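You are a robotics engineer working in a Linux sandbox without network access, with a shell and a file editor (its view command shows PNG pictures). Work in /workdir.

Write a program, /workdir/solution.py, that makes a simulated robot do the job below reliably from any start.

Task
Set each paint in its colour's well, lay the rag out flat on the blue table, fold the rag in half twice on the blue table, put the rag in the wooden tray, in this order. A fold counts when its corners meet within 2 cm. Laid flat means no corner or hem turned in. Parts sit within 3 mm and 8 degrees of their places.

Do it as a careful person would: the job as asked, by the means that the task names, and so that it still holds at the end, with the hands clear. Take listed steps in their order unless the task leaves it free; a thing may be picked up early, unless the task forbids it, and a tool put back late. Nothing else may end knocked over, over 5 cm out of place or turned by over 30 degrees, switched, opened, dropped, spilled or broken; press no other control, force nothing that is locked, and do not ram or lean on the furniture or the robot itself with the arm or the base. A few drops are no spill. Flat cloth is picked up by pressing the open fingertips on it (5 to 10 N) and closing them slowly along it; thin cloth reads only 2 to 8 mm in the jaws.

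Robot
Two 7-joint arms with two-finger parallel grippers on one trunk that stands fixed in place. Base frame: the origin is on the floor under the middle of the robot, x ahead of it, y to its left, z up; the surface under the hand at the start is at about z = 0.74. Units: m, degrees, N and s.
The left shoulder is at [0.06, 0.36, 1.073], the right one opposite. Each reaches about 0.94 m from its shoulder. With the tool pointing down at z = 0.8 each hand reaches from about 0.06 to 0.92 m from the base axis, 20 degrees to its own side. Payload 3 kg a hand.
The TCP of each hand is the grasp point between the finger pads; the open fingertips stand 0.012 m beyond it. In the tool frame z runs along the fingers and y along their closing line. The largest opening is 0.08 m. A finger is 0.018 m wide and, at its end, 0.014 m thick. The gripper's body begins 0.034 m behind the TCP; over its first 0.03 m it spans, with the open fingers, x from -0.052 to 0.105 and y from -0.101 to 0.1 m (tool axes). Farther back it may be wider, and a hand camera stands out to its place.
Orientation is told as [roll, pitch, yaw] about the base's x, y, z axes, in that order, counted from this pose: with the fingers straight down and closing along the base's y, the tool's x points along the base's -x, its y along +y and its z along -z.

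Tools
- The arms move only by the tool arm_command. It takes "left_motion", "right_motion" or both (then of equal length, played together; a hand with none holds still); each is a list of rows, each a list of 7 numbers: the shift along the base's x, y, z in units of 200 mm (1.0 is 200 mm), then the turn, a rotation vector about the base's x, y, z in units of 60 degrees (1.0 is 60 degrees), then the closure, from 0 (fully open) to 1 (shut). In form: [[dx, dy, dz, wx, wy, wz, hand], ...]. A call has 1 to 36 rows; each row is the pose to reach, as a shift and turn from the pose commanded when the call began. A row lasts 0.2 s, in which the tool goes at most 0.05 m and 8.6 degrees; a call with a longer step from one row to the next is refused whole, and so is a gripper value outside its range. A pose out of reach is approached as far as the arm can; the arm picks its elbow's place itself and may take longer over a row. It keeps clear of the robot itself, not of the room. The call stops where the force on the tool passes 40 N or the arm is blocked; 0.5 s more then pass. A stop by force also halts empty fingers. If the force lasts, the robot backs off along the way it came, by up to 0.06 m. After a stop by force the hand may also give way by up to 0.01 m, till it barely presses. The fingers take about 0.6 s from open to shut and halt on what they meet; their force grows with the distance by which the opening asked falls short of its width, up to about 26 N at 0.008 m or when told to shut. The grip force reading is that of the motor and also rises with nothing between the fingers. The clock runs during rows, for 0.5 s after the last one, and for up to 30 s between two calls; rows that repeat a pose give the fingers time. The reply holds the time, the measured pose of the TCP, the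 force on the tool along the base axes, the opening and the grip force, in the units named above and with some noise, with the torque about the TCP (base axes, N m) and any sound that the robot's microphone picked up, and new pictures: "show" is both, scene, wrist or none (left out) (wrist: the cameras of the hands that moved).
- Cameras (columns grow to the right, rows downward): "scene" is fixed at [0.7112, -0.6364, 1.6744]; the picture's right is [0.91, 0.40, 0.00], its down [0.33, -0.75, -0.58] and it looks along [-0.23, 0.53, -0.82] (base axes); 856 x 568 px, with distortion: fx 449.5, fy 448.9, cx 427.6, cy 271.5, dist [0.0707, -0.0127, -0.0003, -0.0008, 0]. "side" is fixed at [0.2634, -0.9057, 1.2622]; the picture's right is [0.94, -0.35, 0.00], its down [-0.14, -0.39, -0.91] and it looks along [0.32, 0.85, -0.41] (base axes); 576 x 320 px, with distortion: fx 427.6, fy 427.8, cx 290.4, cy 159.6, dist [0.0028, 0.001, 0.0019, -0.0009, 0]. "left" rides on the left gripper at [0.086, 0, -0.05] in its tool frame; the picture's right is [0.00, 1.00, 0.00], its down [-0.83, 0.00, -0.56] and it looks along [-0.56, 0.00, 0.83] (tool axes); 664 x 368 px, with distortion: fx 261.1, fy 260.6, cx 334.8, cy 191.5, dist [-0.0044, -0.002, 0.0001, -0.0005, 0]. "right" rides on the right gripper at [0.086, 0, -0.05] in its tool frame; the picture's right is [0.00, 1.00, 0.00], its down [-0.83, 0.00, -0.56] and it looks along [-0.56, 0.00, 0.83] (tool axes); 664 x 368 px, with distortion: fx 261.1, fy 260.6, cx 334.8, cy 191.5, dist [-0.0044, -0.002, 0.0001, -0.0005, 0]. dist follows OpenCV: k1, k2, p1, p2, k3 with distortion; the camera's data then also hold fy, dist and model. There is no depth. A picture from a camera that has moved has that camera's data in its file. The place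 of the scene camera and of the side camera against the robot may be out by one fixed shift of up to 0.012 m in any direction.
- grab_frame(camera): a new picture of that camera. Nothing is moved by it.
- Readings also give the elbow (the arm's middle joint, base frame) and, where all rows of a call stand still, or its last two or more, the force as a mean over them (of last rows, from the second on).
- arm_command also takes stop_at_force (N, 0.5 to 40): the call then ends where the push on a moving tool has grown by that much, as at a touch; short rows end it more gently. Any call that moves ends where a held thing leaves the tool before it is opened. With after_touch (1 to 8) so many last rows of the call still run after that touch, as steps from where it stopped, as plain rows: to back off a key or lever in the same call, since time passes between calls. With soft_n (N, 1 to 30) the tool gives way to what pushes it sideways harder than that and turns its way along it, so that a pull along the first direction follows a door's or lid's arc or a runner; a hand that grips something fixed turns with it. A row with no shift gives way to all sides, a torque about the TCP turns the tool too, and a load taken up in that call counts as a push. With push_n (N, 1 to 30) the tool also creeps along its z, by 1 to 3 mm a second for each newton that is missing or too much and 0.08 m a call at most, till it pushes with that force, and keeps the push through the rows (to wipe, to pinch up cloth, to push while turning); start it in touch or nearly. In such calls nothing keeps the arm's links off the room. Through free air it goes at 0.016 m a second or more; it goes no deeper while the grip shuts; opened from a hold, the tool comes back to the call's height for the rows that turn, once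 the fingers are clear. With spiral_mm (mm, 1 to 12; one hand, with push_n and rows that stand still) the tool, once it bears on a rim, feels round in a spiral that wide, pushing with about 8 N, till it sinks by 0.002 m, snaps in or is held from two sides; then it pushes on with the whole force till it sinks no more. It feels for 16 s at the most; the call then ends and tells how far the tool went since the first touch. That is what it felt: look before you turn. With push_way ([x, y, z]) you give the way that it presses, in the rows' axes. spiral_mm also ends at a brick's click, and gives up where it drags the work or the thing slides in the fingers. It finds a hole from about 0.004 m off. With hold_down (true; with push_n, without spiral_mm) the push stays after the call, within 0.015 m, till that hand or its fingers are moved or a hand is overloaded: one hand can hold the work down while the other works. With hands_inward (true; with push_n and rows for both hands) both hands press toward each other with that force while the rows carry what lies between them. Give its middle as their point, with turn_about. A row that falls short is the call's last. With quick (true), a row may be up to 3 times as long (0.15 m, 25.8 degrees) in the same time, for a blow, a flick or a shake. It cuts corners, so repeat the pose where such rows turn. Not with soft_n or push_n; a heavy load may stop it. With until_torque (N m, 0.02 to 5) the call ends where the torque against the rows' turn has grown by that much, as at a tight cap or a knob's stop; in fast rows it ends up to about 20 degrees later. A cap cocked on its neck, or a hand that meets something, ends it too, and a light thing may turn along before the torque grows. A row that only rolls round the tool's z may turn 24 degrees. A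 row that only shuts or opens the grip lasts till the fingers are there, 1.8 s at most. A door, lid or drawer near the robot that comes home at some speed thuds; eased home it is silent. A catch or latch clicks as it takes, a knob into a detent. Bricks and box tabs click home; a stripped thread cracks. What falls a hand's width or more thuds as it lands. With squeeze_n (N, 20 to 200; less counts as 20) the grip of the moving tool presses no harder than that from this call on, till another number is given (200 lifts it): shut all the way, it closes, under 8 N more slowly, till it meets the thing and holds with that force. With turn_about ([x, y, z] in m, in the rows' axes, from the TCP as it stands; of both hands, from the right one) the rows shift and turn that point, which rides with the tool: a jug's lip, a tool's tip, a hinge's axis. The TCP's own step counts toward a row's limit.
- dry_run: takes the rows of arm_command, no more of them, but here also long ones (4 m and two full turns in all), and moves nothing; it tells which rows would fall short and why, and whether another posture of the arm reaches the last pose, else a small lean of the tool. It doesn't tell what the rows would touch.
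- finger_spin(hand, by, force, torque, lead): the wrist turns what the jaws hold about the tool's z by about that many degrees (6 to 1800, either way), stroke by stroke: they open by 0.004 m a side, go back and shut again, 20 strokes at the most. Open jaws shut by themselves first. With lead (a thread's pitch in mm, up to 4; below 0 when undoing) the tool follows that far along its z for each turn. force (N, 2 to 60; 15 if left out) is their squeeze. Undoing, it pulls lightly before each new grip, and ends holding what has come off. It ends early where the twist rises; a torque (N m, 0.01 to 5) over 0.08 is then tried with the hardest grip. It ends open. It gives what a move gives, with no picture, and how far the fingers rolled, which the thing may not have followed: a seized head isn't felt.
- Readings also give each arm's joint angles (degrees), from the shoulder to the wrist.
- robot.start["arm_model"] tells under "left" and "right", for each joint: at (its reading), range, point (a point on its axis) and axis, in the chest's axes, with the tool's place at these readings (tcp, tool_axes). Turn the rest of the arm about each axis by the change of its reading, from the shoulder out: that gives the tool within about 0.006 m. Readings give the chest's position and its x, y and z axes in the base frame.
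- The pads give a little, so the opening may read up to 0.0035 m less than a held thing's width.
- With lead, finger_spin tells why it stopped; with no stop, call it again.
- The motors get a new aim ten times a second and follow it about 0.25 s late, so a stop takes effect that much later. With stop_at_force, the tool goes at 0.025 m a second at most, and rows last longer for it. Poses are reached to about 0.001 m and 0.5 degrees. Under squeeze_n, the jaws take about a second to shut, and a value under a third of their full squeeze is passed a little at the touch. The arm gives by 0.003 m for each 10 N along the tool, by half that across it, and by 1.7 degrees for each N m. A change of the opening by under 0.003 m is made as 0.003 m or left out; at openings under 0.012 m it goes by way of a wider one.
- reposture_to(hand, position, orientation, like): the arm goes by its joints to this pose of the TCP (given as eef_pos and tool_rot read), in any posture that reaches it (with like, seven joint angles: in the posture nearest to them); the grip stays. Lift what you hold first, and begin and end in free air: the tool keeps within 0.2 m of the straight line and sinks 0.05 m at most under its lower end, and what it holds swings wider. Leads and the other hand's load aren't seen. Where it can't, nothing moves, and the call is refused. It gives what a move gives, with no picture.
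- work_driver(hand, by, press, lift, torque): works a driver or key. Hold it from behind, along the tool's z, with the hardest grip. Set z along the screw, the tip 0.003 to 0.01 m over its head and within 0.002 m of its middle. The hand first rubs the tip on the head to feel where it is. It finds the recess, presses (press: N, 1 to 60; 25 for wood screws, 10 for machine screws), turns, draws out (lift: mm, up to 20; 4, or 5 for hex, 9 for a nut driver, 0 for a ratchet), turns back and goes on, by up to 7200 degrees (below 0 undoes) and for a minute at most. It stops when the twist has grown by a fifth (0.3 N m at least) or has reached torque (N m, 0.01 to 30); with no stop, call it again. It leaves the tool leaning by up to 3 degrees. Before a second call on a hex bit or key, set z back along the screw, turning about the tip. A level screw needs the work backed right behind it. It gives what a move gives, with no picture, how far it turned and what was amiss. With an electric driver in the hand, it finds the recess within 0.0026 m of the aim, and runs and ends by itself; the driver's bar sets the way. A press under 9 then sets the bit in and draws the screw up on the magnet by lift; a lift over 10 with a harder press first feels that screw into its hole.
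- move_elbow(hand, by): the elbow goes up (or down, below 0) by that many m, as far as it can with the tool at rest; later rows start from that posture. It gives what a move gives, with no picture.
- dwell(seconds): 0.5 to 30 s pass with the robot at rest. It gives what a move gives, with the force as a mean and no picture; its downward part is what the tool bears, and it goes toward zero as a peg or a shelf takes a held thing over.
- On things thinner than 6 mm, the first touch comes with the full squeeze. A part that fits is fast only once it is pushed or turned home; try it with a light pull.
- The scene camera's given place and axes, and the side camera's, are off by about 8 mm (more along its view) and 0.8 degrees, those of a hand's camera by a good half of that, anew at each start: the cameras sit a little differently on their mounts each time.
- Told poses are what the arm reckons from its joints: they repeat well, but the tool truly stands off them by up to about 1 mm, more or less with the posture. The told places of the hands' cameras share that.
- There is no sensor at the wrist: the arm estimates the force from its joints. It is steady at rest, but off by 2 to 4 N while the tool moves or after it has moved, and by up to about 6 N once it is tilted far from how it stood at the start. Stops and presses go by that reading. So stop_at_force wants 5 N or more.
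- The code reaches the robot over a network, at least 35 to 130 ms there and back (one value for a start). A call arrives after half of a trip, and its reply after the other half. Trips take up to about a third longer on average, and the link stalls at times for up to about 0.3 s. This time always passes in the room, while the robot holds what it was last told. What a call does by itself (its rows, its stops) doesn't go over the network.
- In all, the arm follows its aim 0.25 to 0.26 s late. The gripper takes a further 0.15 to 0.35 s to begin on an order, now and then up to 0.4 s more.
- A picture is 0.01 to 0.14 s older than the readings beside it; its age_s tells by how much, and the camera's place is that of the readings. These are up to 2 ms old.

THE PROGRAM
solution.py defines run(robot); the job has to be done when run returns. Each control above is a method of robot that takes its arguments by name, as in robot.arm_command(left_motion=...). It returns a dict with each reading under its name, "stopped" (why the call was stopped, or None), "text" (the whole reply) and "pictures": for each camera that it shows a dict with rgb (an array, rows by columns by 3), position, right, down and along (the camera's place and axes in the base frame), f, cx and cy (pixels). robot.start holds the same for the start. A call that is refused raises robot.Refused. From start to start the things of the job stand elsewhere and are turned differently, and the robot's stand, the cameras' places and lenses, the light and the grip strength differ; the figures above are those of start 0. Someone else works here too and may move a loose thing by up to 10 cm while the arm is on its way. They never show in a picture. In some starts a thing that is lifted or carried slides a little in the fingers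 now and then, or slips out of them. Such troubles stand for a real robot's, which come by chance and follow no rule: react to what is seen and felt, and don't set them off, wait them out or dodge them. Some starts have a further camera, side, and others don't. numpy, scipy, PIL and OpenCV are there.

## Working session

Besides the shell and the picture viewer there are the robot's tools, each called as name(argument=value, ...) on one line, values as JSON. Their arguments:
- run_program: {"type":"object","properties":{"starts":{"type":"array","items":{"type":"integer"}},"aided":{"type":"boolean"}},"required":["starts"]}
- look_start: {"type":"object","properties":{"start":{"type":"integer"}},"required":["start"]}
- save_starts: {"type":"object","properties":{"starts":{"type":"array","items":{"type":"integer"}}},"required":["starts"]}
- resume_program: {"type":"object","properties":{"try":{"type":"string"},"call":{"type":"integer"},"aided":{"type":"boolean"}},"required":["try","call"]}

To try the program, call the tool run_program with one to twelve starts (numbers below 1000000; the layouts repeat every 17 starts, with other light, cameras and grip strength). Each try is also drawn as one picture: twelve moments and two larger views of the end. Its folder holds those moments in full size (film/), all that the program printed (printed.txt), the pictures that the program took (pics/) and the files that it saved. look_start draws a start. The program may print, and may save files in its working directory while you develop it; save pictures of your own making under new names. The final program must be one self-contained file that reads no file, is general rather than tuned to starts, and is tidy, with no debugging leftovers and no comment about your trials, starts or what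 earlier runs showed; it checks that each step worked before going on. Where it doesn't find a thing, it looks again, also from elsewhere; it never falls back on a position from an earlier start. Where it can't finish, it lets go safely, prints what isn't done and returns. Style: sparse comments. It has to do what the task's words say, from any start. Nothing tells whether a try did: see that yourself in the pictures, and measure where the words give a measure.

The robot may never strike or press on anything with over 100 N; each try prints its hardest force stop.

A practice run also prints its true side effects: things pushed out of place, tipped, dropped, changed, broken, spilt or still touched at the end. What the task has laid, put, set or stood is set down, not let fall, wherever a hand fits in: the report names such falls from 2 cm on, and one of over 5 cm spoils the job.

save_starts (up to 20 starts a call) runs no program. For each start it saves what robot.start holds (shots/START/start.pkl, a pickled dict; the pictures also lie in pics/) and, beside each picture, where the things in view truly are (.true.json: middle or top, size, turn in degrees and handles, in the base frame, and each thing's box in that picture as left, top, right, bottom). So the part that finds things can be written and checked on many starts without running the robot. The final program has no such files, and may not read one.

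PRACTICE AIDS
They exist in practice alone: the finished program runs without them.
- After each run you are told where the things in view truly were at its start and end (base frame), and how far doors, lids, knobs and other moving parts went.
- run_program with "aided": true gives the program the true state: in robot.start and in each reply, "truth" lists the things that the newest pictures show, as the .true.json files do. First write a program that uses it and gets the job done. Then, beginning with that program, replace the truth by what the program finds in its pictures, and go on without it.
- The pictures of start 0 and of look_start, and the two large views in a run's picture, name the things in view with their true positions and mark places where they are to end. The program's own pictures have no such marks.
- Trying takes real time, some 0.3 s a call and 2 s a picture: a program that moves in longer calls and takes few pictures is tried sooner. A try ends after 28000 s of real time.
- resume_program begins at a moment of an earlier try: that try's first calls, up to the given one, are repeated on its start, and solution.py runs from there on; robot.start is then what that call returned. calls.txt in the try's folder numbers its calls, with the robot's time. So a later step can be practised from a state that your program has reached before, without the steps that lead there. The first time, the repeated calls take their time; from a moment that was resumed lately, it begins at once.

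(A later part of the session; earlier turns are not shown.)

View /workdir/dev/a.png

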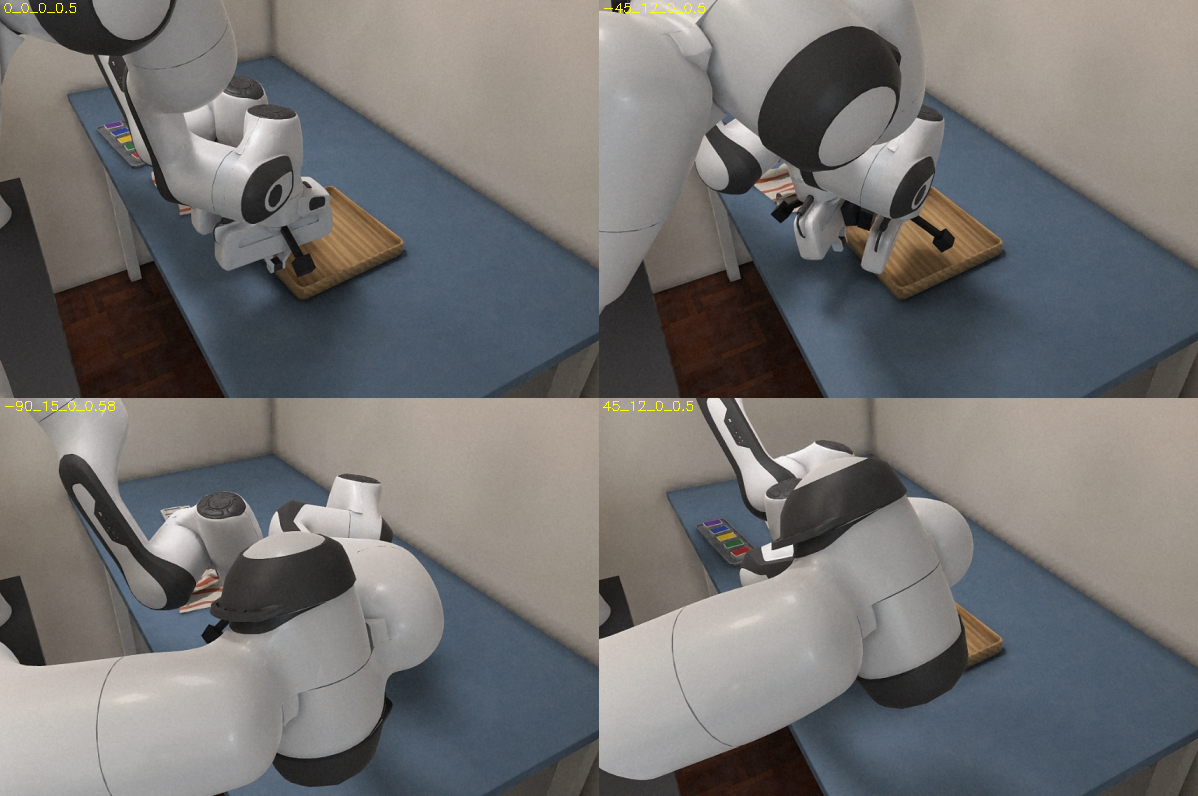

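```bash
cd /workdir; ls; ls dev runs shots | head -120; cat dev/base0.py; cat dev/lg.sh
```

```text
dev
pics
runs
shots
solution.py
start0
dev:
a.png
b.png
base0.py
c.png
d.png
e1.py
e10.py
e2.py
e3.py
e4.py
e5.py
e6.py
e6a.py
e7.py
e8.py
e9.py
lay.py
lg.sh
m1.py
mont.py

runs:
002_start10
003_start10
004_start10
005_start10
006_start10
007_start10
008_start10
009_start10
010_start10
011_start10
012_start10
013_start10

shots:
0
1
10
11
12
13
14
15
16
2
3
4
5
6
7
8
9
import numpy as np, cv2, time, pickle
from scipy.spatial.transform import Rotation as Rot
LOG=open('log.txt','w')
def log(*a): print(*a,file=LOG,flush=True)
DOWN = np.diag([-1.0, 1.0, -1.0])
def ori(yaw=0, pitch=0, roll=0):
    return Rot.from_euler('xyz', [roll, pitch, yaw], degrees=True).as_matrix() @ DOWN
class B:
    def __init__(s, robot):
        s.r = robot; s.last = robot.start; s.grip = {h: (max(0,1-robot.start[h+'_finger_gap']/0.08) if robot.start[h+'_finger_gap']>0.014 else 1.0) for h in ('left','right')}
        s.cmd = {h: s.pose(h) for h in s.grip}; s.n=0; s.log=[]
    def pose(s, h):
        return np.array(s.last[h + '_eef_pos'], float), Rot.from_euler('xyz', s.last[h + '_tool_rot'], degrees=True).as_matrix() @ DOWN
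    def go(s, step=0.04, turn=8.0, hold=0, n=None, **kw):
        paths = {h: kw.pop(h) for h in ('left', 'right') if h in kw}
        paths = {h: (p if isinstance(p, list) else [p]) for h, p in paths.items()}
        cur = {h: (*s.cmd[h], s.grip[h]) for h in paths}
        rows = {h: [] for h in paths}
        for i in range(len(next(iter(paths.values())))):
            nxt = {h: tuple(c if v is None else (np.array(v,float) if j<2 else v) for j,(v, c) in enumerate(zip(paths[h][i], cur[h]))) for h in paths}
            rv = {h: Rot.from_matrix(nxt[h][1] @ cur[h][1].T).as_rotvec() for h in paths}
            k = n or max(1, *(int(np.ceil(max(np.linalg.norm(nxt[h][0] - cur[h][0]) / step, np.degrees(np.linalg.norm(rv[h])) / turn))) for h in paths))
            for h in paths:
                for t in np.arange(1, k + 1) / k:
                    rows[h].append((cur[h][0] + t * (nxt[h][0] - cur[h][0]), Rot.from_rotvec(t * rv[h]).as_matrix() @ cur[h][1], cur[h][2] + t * (nxt[h][2] - cur[h][2])))
            cur = nxt
        for h in paths: rows[h] += [rows[h][-1]] * hold
        N = len(next(iter(rows.values())))
        for a in range(0, N, 36):
            args = {h + '_motion': [[*((p - s.cmd[h][0]) / 0.2).tolist(), *(Rot.from_matrix(R @ s.cmd[h][1].T).as_rotvec(degrees=True) / 60).tolist(), float(np.clip(g,0,1))] for p, R, g in rows[h][a:a + 36]] for h in paths}
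            t0=time.time()
            s.last = s.r.arm_command(**args, **kw)
            for h in paths:
                p, R, g = rows[h][a:a + 36][-1]
                s.grip[h] = g
                mp, mR = s.pose(h)
                s.cmd[h] = (mp, mR) if s.last['stopped'] or 'push_n' in kw else (p, R)
                log(f"{h[0]} t={s.last['time']} {time.time()-t0:.0f}s {mp} F={s.last[h+'_contact_force']} gap={s.last[h+'_finger_gap']} gf={s.last[h+'_grasp_force']}", (s.last['stopped'] or '')[:17])
            extra=[l for l in s.last['text'].split('\n') if not l.startswith(('left_','right_','time','chest'))]
            extra=[l for l in extra if 'joints allow' not in l and not l.startswith('stopped in')]
            if extra: log('   TEXT',extra)
            for t in s.last.get('truth') or []:
                if t['name']=='rag': log('     rag',t['own_corners'],t['top_z'],t['lies_open'])
            if s.last['stopped']: break
        return s.last
    def pic(s, cam, name=None):
        r = s.r.grab_frame(camera=cam)
        s.truth = r.get('truth')
        for t in s.truth or []:
            if t['name']=='rag': log('RAG',name,t['own_corners'],t['top_z'],t['lies_open'], {k:v for k,v in t.items() if k not in('own_corners','top_z','lies_open','corners','box','name')})
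        p=r['pictures'][cam]
        pickle.dump(dict(p,truth=s.truth,pose=s.pose(cam) if cam in s.grip else None),open(f'p_{name or s.n}.pkl','wb')); s.n+=1
        return p
    def thing(s,name):
        return [t for t in s.truth if t['name']==name]

    def look(b,c,h,yaw,name,hand='left',pitch=34):
        R=ori(yaw,pitch); cam=np.array([c[0],c[1],0.74+h])
        b.go(**{hand:(cam-R@[0.086,0,-0.05],R,None)},hold=1); b.pic(hand,name)
    def pinch(b,pts,op=0.04,force=7,shift=None):
        g=1-op/0.08
        b.go(**{h:([*p[:2],0.80],R,g) for h,(p,R) in pts.items()},hold=2)
        b.go(**{h:([*p[:2],0.762],R,g) for h,(p,R) in pts.items()})
        for h,(p,R) in pts.items(): b.go(**{h:([*p[:2],0.745],R,g)},stop_at_force=6)
        if shift is None: b.go(**{h:(None,None,1) for h in pts},n=1,hold=3,push_n=force,squeeze_n=26)
        else:
            b.go(**{h:(b.cmd[h][0]+[*shift,0],None,0.84) for h in pts},n=max(2,int((op-0.0128)/0.004)),push_n=force)
            b.go(**{h:(None,None,1) for h in pts},n=1,hold=3,push_n=force,squeeze_n=26)
        b.go(**{h:(b.cmd[h][0]+[0,0,0.004],None,1) for h in pts},n=1,hold=3)

    def rag(b):
        return np.array([t for t in b.last.get('truth') or b.truth if t['name']=='rag'][0]['own_corners'])
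    def cs(b):
        b.pic('scene'); return np.array(b.thing('rag')[0]['own_corners'])[:,:2]
    def rel(b,dz,g=None,hands=('left','right'),**k):
        b.go(**{h:(b.cmd[h][0]+dz,None,g) for h in hands},**k)
    def pin(b,h,p,R,op,force=7,shift=(0,0),rate=0.004,z0=0.80):
        g=1-op/0.08
        b.go(**{h:[([*p,0.88],R,g),([*p,0.764],R,g)]},hold=1)
        b.go(**{h:([*p,0.745],R,g)},stop_at_force=6)
        if rate:
            n=max(1,int((op-0.0128)/rate))
            b.go(**{h:(b.cmd[h][0]+[*(np.array(shift)+[1e-5,0]),0],None,0.84)},n=n,push_n=force)
        b.go(**{h:(None,None,1)},n=1,hold=3,push_n=force,squeeze_n=26)
#!/bin/bash
d=$(ls -d /workdir/runs/*_start* | tail -1); d=${1:-$d}
grep -v '^     rag' $d/log.txt | grep -v 'gap=0.0[2-8]' | sed 's/ {.*//; s/0\.\([0-9]\{3\}\)/\1/g' | uniq -f2 | cut -c1-150
```

```bash
cd /workdir; cat dev/e8.py; echo ------; cat dev/e9.py; echo -----; cat dev/lay.py; cat dev/mont.py
```

```text
def run(robot):
    b=B(robot); c=b.cs()
    L=c[0]+[0.018,-0.013]; Rr=c[1]+[0.018,0.013]
    b.go(left=([*L,0.88],ori(-90),0.5),right=([*Rr,0.88],ori(90),0.5))
    b.pinch({'left':(L,ori(-90)),'right':(Rr,ori(90))},op=0.044)
    b.pic('left','g1');b.pic('right','g2')
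    w=np.linalg.norm(L-Rr); y=0.05
    def path(P,w,**k): b.go(left=[([x,y+w/2,z],None,None) for x,z in P],right=[([x,y-w/2,z],None,None) for x,z in P],**k)
    path([(0.45,0.85),(0.5,1.0),(0.42,1.06)],w,hold=5)
    path([(0.44,1.04),(0.52,0.96),(0.62,0.87)],w,step=0.02,hold=2)
    path([(0.55,0.85),(0.50,0.82)],w,step=0.02,hold=2)
    b.pic('left','h1');b.pic('right','h2');c=b.cs()
    L=c[3]+[0.015,-0.013]; Rr=c[2]+[0.015,0.013]
    b.go(left=[([*(L+[.02,0]),0.785],None,None),([*L,0.76],None,None)],right=[([*(Rr+[.02,0]),0.785],None,None),([*Rr,0.76],None,None)],step=0.015,hold=2)
    b.pic('left','l1');b.pic('right','l2')
    b.go(left=(None,None,0.4),right=(None,None,0.4),n=1,hold=1)
    b.rel([0,0,.06],step=0.02);b.pic('left','l4');b.pic('right','l5')
    b.go(right=([0.45,-0.3,1.0],None,0),left=([0.45,0.25,1.0],None,0))
    b.look([0.52,0.05],0.28,0,'fold')
------
def run(robot):
    b=B(robot); c=b.cs()
    b.go(left=([0.45,0.4,1.0],ori(0),0))
    b.pin('right',(c[1]+c[2])/2+[0.014,0.014],ori(45),0.076)
    b.pic('right','a1'); b.rel([0,0,.04],hands=['right'],step=0.01,hold=2); b.pic('right','a2')
    b.rel([0,0,-.037],hands=['right'],step=0.01,hold=1)
    b.go(right=(None,None,0.3),n=1,hold=1)
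    b.rel([0,0,.06],hands=['right'],step=0.02);b.pic('right','a3')
    b.go(right=([0.45,-0.4,1.0],ori(0),0)); c=b.cs()
    b.pin('left',c[3]+[0.016,-0.018],ori(0,0,-5),0.05,shift=(0,-0.018))
    b.pic('left','b1'); b.rel([0,0,.04],hands=['left'],step=0.01,hold=2); b.pic('left','b2')
    b.rel([0,0,-.037],hands=['left'],step=0.01,hold=1)
    b.go(left=(None,None,0.4),n=1,hold=1)
    b.rel([0,0,.06],hands=['left'],step=0.02);b.pic('left','b3')
-----
import json,pickle,numpy as np,cv2
def truth(s):
    T={}
    import glob
    for f in glob.glob(f'/workdir/shots/{s}/pics/000_*.true.json'):
        for t in json.load(open(f))['things']:
            t.pop('box',None); T[json.dumps(t)]=t
    return list(T.values())
def rect(c,size,yaw):
    a=np.radians(yaw);R=np.array([[np.cos(a),-np.sin(a)],[np.sin(a),np.cos(a)]])
    return np.array([[-1,-1],[1,-1],[1,1],[-1,1]])*np.array(size[:2])/2@R.T+c[:2]
if __name__=='__main__':
    ims=[]
    K=300
    def px(p): p=np.atleast_2d(p); return np.round(np.c_[(0.95-p[:,1])*K,(1.22-p[:,0])*K]).astype(np.int32)
    for s in range(17):
        im=np.full((int(1.02*K),int(1.6*K),3),255,np.uint8)
        occ=np.ones((1400,1700),np.uint8)
        def P(p): return np.round((p+[0,0.7])*1000).astype(np.int32)[:,::-1]
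        T=sorted(truth(s),key=lambda t:t['name']!='blue table')
        for t in T:
            if t['name']=='blue table':
                r=rect(t['top'],t['size'],t['yaw']);cv2.fillPoly(im,[px(r)],(240,210,190));cv2.fillPoly(occ,[P(r)],0)
            elif t['name']=='rag': cv2.polylines(im,[px(np.array(t['own_corners']))],True,(0,0,255))
            elif 'centre' in t:
                r=rect(t['centre'],t['size'],t['yaw']);cv2.fillPoly(im,[px(r)],(90,90,90));cv2.fillPoly(occ,[P(r)],1)
        for y in(.36,-.36):
            cv2.circle(im,tuple(px([.06,y])[0].tolist()),int(.79*K),(0,140,0));cv2.circle(im,tuple(px([.06,y])[0].tolist()),int(.87*K),(0,200,200))
        D=cv2.distanceTransform(1-occ,cv2.DIST_L2,5)
        best=[]
        g=np.linspace(-.15,.15,16);G=np.array([(a,b) for a in g for b in g])
        C=np.array([(x,y) for x in np.arange(.35,.95,.01) for y in np.arange(-.45,.5,.01)])
        for yaw in range(-45,45,5):
            a=np.radians(yaw);R=np.array([[np.cos(a),-np.sin(a)],[np.sin(a),np.cos(a)]])
            Q=C[:,None]+G@R.T
            I=np.round((Q+[0,.7])*1000).astype(int)
            cl=D[I[...,0],I[...,1]].min(1)
            K4=Q[:,[0,15,240,255]]
            reach=np.minimum(np.linalg.norm(K4-[.06,.36],axis=2),np.linalg.norm(K4-[.06,-.36],axis=2)).max(1)
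            for i in np.where(cl>4)[0]: best.append((reach[i],cl[i],*C[i],yaw))
        best.sort()
        for sel,col in((lambda b:b[3]>-.1,(255,0,0)),(lambda b:b[3]<=-.1,(255,0,255))):
            B=[b for b in best if sel(b)]
            if B: cv2.polylines(im,[px(rect(np.array(B[0][2:4]),(.3,.3),B[0][4]))],True,col);print(s,np.round(B[0],3))
        cv2.putText(im,str(s),(5,20),0,.7,(0,0,0),2)
        ims.append(im)
    ims+= [ims[0]*0]*3
    cv2.imwrite('/workdir/dev/a.png',np.vstack([np.hstack(ims[i:i+4]) for i in range(0,20,4)]))
import sys,pickle,cv2,numpy as np
# mont.py dir cols scale names...
d,cols,sc=sys.argv[1],int(sys.argv[2]),float(sys.argv[3])
ims=[]
for n in sys.argv[4:]:
    if n.endswith(('.png','.jpg')): im=cv2.imread(n if n.startswith('/') else f'{d}/{n}')
    else: im=pickle.load(open(f'{d}/p_{n}.pkl','rb'))['rgb'][...,::-1].copy()
    im=cv2.resize(im,None,fx=sc,fy=sc,interpolation=cv2.INTER_AREA if sc<1 else cv2.INTER_CUBIC)
    cv2.putText(im,n[-24:],(3,12),0,.45,(0,255,255),1); ims.append(im)
H=max(i.shape[0] for i in ims);W=max(i.shape[1] for i in ims)
ims=[cv2.copyMakeBorder(i,0,H-i.shape[0],0,W-i.shape[1],0) for i in ims]
while len(ims)%cols: ims.append(ims[0]*0)
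cv2.imwrite('/workdir/dev/a.png',np.vstack([np.hstack(ims[i:i+cols]) for i in range(0,len(ims),cols)]))
```

```bash
cd /workdir; python3 dev/lay.py >/dev/null; cp dev/a.png dev/layouts.png; ls shots/0 shots/0/pics; cat shots/0/pics/000_scene.true.json | head -c 5000
```

```text
shots/0:
pics
start.pkl

shots/0/pics:
000_left.json
000_left.png
000_left.true.json
000_right.json
000_right.png
000_right.true.json
000_scene.json
000_scene.png
000_scene.true.json
000_side.json
000_side.png
000_side.true.json
{"time_s": 0.0, "things": [{"name": "enamel palette", "centre": [0.623, 0.586, 0.745], "size": [0.224, 0.084, 0.01], "yaw": 150.0, "tilt": 0, "foot_top_z": [0.74, 0.75], "box": [524, 113, 595, 163]}, {"name": "paint pan", "centre": [0.438, 0.526, 0.751], "size": [0.028, 0.044, 0.015], "yaw": -86.0, "tilt": 0, "foot_top_z": [0.744, 0.759], "box": [488, 125, 504, 138]}, {"name": "paint pan", "centre": [0.444, 0.433, 0.751], "size": [0.028, 0.044, 0.015], "yaw": -81.0, "tilt": 0, "foot_top_z": [0.744, 0.759], "box": [480, 144, 496, 156]}, {"name": "paint pan", "centre": [0.431, 0.619, 0.751], "size": [0.028, 0.044, 0.015], "yaw": -91.0, "tilt": 0, "foot_top_z": [0.744, 0.759], "box": [495, 108, 512, 119]}, {"name": "paint pan", "centre": [0.434, 0.572, 0.751], "size": [0.028, 0.044, 0.015], "yaw": -81.0, "tilt": 0, "foot_top_z": [0.744, 0.759], "box": [492, 117, 507, 128]}, {"name": "paint pan", "centre": [0.441, 0.48, 0.751], "size": [0.028, 0.044, 0.015], "yaw": -91.0, "tilt": 0, "foot_top_z": [0.744, 0.759], "box": [483, 134, 501, 147]}, {"name": "rag", "centre": [0.567, 0.194, 0.751], "corners": [[0.43, 0.12, 0.744], [0.711, 0.072, 0.741], [0.704, 0.285, 0.741], [0.431, 0.308, 0.744]], "top_z": 0.783, "own_corners": [[0.426, 0.294, 0.741], [0.43, 0.12, 0.744], [0.711, 0.072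, 0.741], [0.704, 0.285, 0.741]], "lies_open": 0.58, "box": [452, 178, 558, 271]}, {"name": "blue table", "top": [0.695, 0.19, 0.74], "size": [1.38, 0.68], "yaw": 90.0}, {"name": "cloth tray", "top": [0.554, -0.078, 0.745], "size": [0.23, 0.23], "yaw": -62.0}, {"name": "wooden tray", "centre": [0.554, -0.078, 0.755], "size": [0.24, 0.24, 0.03], "yaw": -62.0, "tilt": 0, "foot_top_z": [0.74, 0.77], "box": [407, 247, 519, 343]}, {"name": "grey paint tray", "centre": [0.438, 0.526, 0.745], "size": [0.25, 0.08, 0.011], "yaw": -86.0, "tilt": 0, "foot_top_z": [0.74, 0.751], "box": [476, 106, 517, 162]}]}
```

View /workdir/dev/layouts.png

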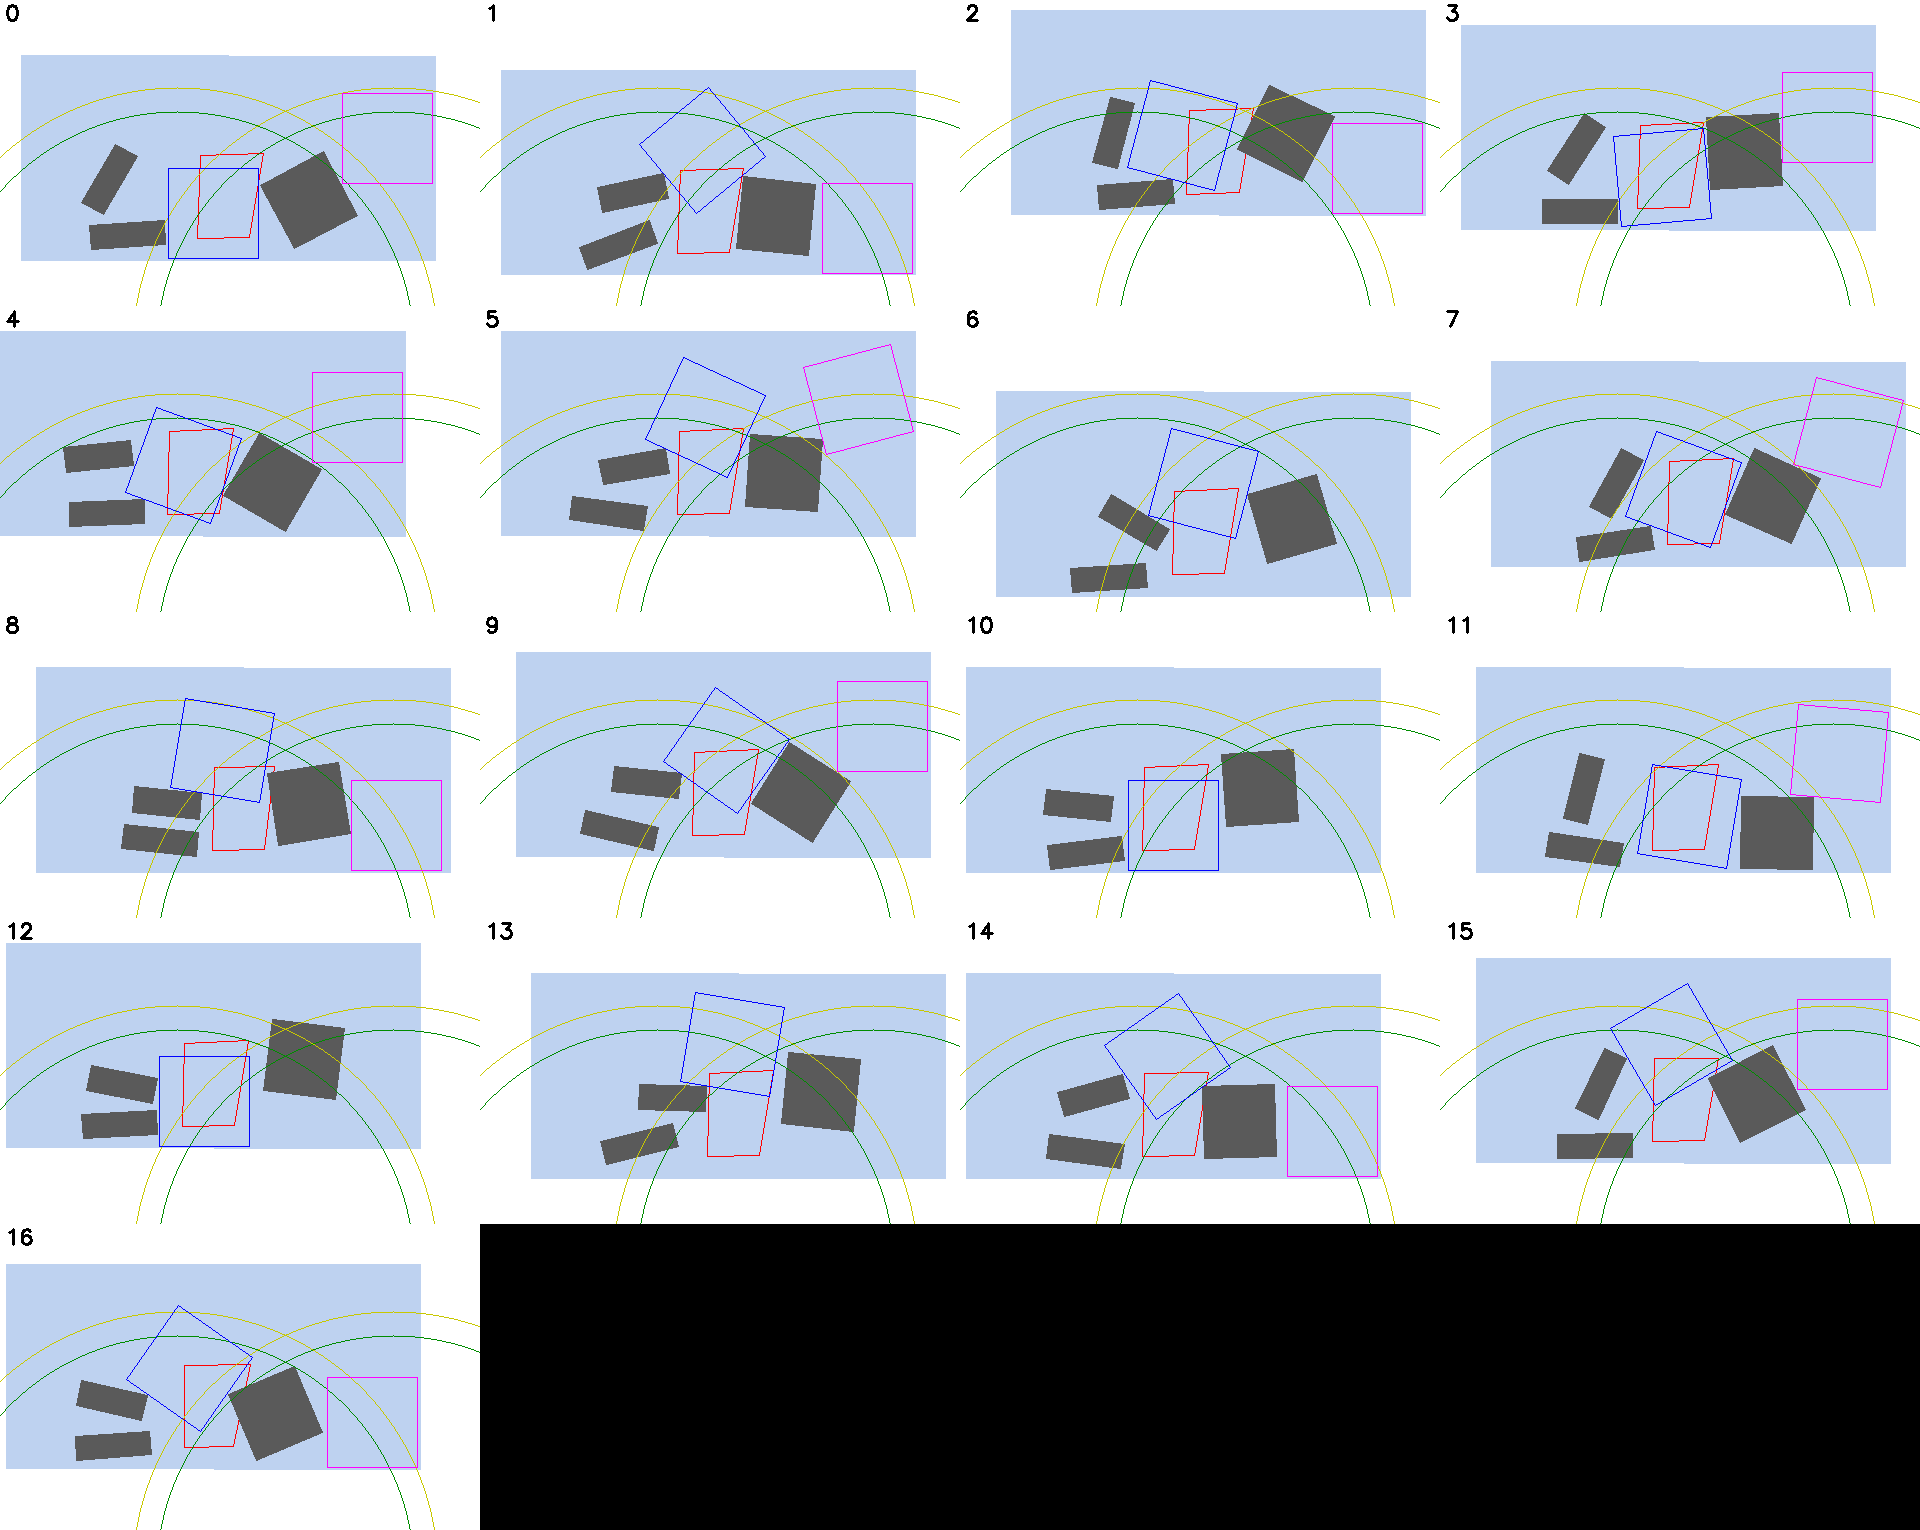

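View /workdir/start0/pics/000_scene.png

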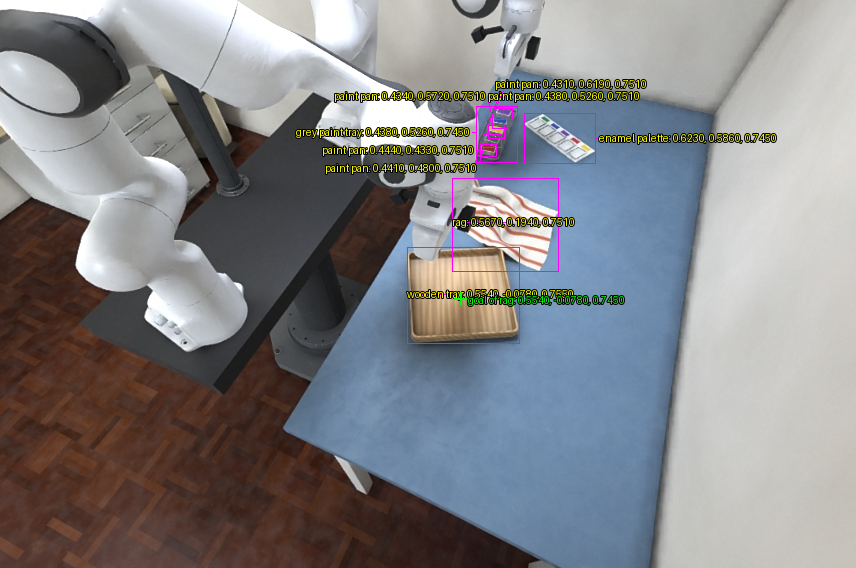

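```bash
cd /workdir; grep RAG runs/009_start10/log.txt | cut -c1-330; python3 - <<'E'
import pickle,glob
for f in sorted(glob.glob('runs/009_start10/p_*.pkl')):
    p=pickle.load(open(f,'rb'))
    for t in p['truth'] or []:
        if t['name']=='rag': print(f[-10:],t['corners'])
        if t['name']=='wooden tray': print(t['centre'],t['yaw'])
E
python3 dev/mont.py runs/009_start10 2 1 g1 h1 h2 l1 l5 fold; cat runs/009_start10/calls.txt | sed -n 78,112p | cut -c1-100
```

```text
RAG None [[0.417, 0.194, 0.749], [0.414, -0.118, 0.742], [0.714, -0.132, 0.741], [0.71, 0.184, 0.741]] 0.756 0.99 {'centre': [0.57, 0.031, 0.741]}
RAG g1 [[0.433, 0.185, 0.768], [0.431, -0.115, 0.742], [0.707, -0.137, 0.741], [0.721, 0.18, 0.741]] 0.768 0.96 {'centre': [0.564, 0.027, 0.742]}
RAG g2 [[0.433, 0.185, 0.768], [0.431, -0.115, 0.742], [0.707, -0.137, 0.741], [0.721, 0.18, 0.741]] 0.768 0.96 {'centre': [0.564, 0.027, 0.742]}
RAG h1 [[0.499, 0.198, 0.831], [0.499, -0.104, 0.804], [0.443, -0.117, 0.75], [0.435, 0.199, 0.748]] 0.831 0.52 {'centre': [0.521, 0.042, 0.755]}
RAG h2 [[0.499, 0.198, 0.831], [0.499, -0.104, 0.804], [0.443, -0.117, 0.75], [0.435, 0.199, 0.748]] 0.831 0.52 {'centre': [0.521, 0.042, 0.755]}
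RAG None [[0.499, 0.198, 0.831], [0.499, -0.104, 0.804], [0.443, -0.117, 0.75], [0.435, 0.199, 0.748]] 0.831 0.52 {'centre': [0.521, 0.042, 0.755]}
RAG l1 [[0.449, 0.191, 0.771], [0.457, -0.115, 0.745], [0.434, -0.119, 0.748], [0.436, 0.199, 0.744]] 0.771 0.51 {'centre': [0.507, 0.037, 0.744]}
RAG l2 [[0.449, 0.191, 0.771], [0.457, -0.115, 0.745], [0.434, -0.119, 0.748], [0.436, 0.199, 0.744]] 0.771 0.51 {'centre': [0.507, 0.037, 0.744]}
RAG l4 [[0.439, 0.193, 0.768], [0.446, -0.115, 0.743], [0.434, -0.119, 0.749], [0.436, 0.198, 0.746]] 0.768 0.51 {'centre': [0.507, 0.036, 0.743]}
RAG l5 [[0.439, 0.193, 0.768], [0.446, -0.115, 0.743], [0.434, -0.119, 0.749], [0.436, 0.198, 0.746]] 0.768 0.51 {'centre': [0.507, 0.036, 0.743]}
RAG fold [[0.439, 0.193, 0.768], [0.446, -0.115, 0.743], [0.434, -0.119, 0.749], [0.436, 0.198, 0.746]] 0.768 0.51 {'centre': [0.507, 0.036, 0.743]}
10/p_0.pkl [[0.417, 0.194, 0.749], [0.414, -0.118, 0.742], [0.714, -0.132, 0.741], [0.711, 0.182, 0.756]]
[0.644, -0.302, 0.755] -90.0
10/p_5.pkl [[0.435, 0.199, 0.748], [0.443, -0.117, 0.75], [0.597, -0.12, 0.741], [0.593, 0.2, 0.752]]
[0.644, -0.302, 0.755] -90.0
p_fold.pkl [[0.436, 0.198, 0.746], [0.434, -0.119, 0.749], [0.588, -0.126, 0.743], [0.581, 0.193, 0.746]]
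[0.644, -0.302, 0.755] -90.0
0/p_g1.pkl [[0.433, 0.185, 0.768], [0.431, -0.118, 0.742], [0.707, -0.137, 0.741], [0.721, 0.18, 0.741]]
[0.644, -0.302, 0.755] -90.0
0/p_g2.pkl [[0.433, 0.185, 0.768], [0.431, -0.118, 0.742], [0.707, -0.137, 0.741], [0.721, 0.18, 0.741]]
[0.644, -0.302, 0.755] -90.0
0/p_h1.pkl [[0.435, 0.199, 0.748], [0.443, -0.117, 0.75], [0.597, -0.12, 0.741], [0.593, 0.2, 0.752]]
[0.644, -0.302, 0.755] -90.0
0/p_h2.pkl [[0.435, 0.199, 0.748], [0.443, -0.117, 0.75], [0.597, -0.12, 0.741], [0.593, 0.2, 0.752]]
[0.644, -0.302, 0.755] -90.0
0/p_l1.pkl [[0.436, 0.199, 0.744], [0.434, -0.119, 0.748], [0.587, -0.126, 0.747], [0.581, 0.193, 0.747]]
[0.644, -0.302, 0.755] -90.0
0/p_l2.pkl [[0.436, 0.199, 0.744], [0.434, -0.119, 0.748], [0.587, -0.126, 0.747], [0.581, 0.193, 0.747]]
[0.644, -0.302, 0.755] -90.0
0/p_l4.pkl [[0.436, 0.198, 0.746], [0.434, -0.119, 0.749], [0.588, -0.126, 0.743], [0.581, 0.193, 0.746]]
[0.644, -0.302, 0.755] -90.0
0/p_l5.pkl [[0.436, 0.198, 0.746], [0.434, -0.119, 0.749], [0.588, -0.126, 0.743], [0.581, 0.193, 0.746]]
[0.644, -0.302, 0.755] -90.0
78 139.6 s grab_frame
79 139.7 s grab_frame
80 142.8 s arm_command
81 146.1 s arm_command
82 146.2 s grab_frame
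83 146.3 s grab_frame
84 146.4 s grab_frame
85 150.1 s arm_command
86 152.0 s arm_command
87 152.9 s arm_command
88 154.2 s arm_command
89 155.5 s arm_command
90 158.3 s arm_command
91 159.6 s arm_command
92 159.7 s grab_frame
93 159.8 s grab_frame
94 163.5 s arm_command
95 167.5 s arm_command
96 169.9 s arm_command
97 169.9 s grab_frame
98 170.0 s grab_frame
99 170.1 s grab_frame
100 172.5 s arm_command
101 172.6 s grab_frame
102 172.7 s grab_frame
103 174.3 s arm_command
104 175.6 s arm_command
105 175.7 s grab_frame
106 175.8 s grab_frame
107 178.0 s arm_command
108 181.2 s arm_command
109 181.3 s grab_frame
```

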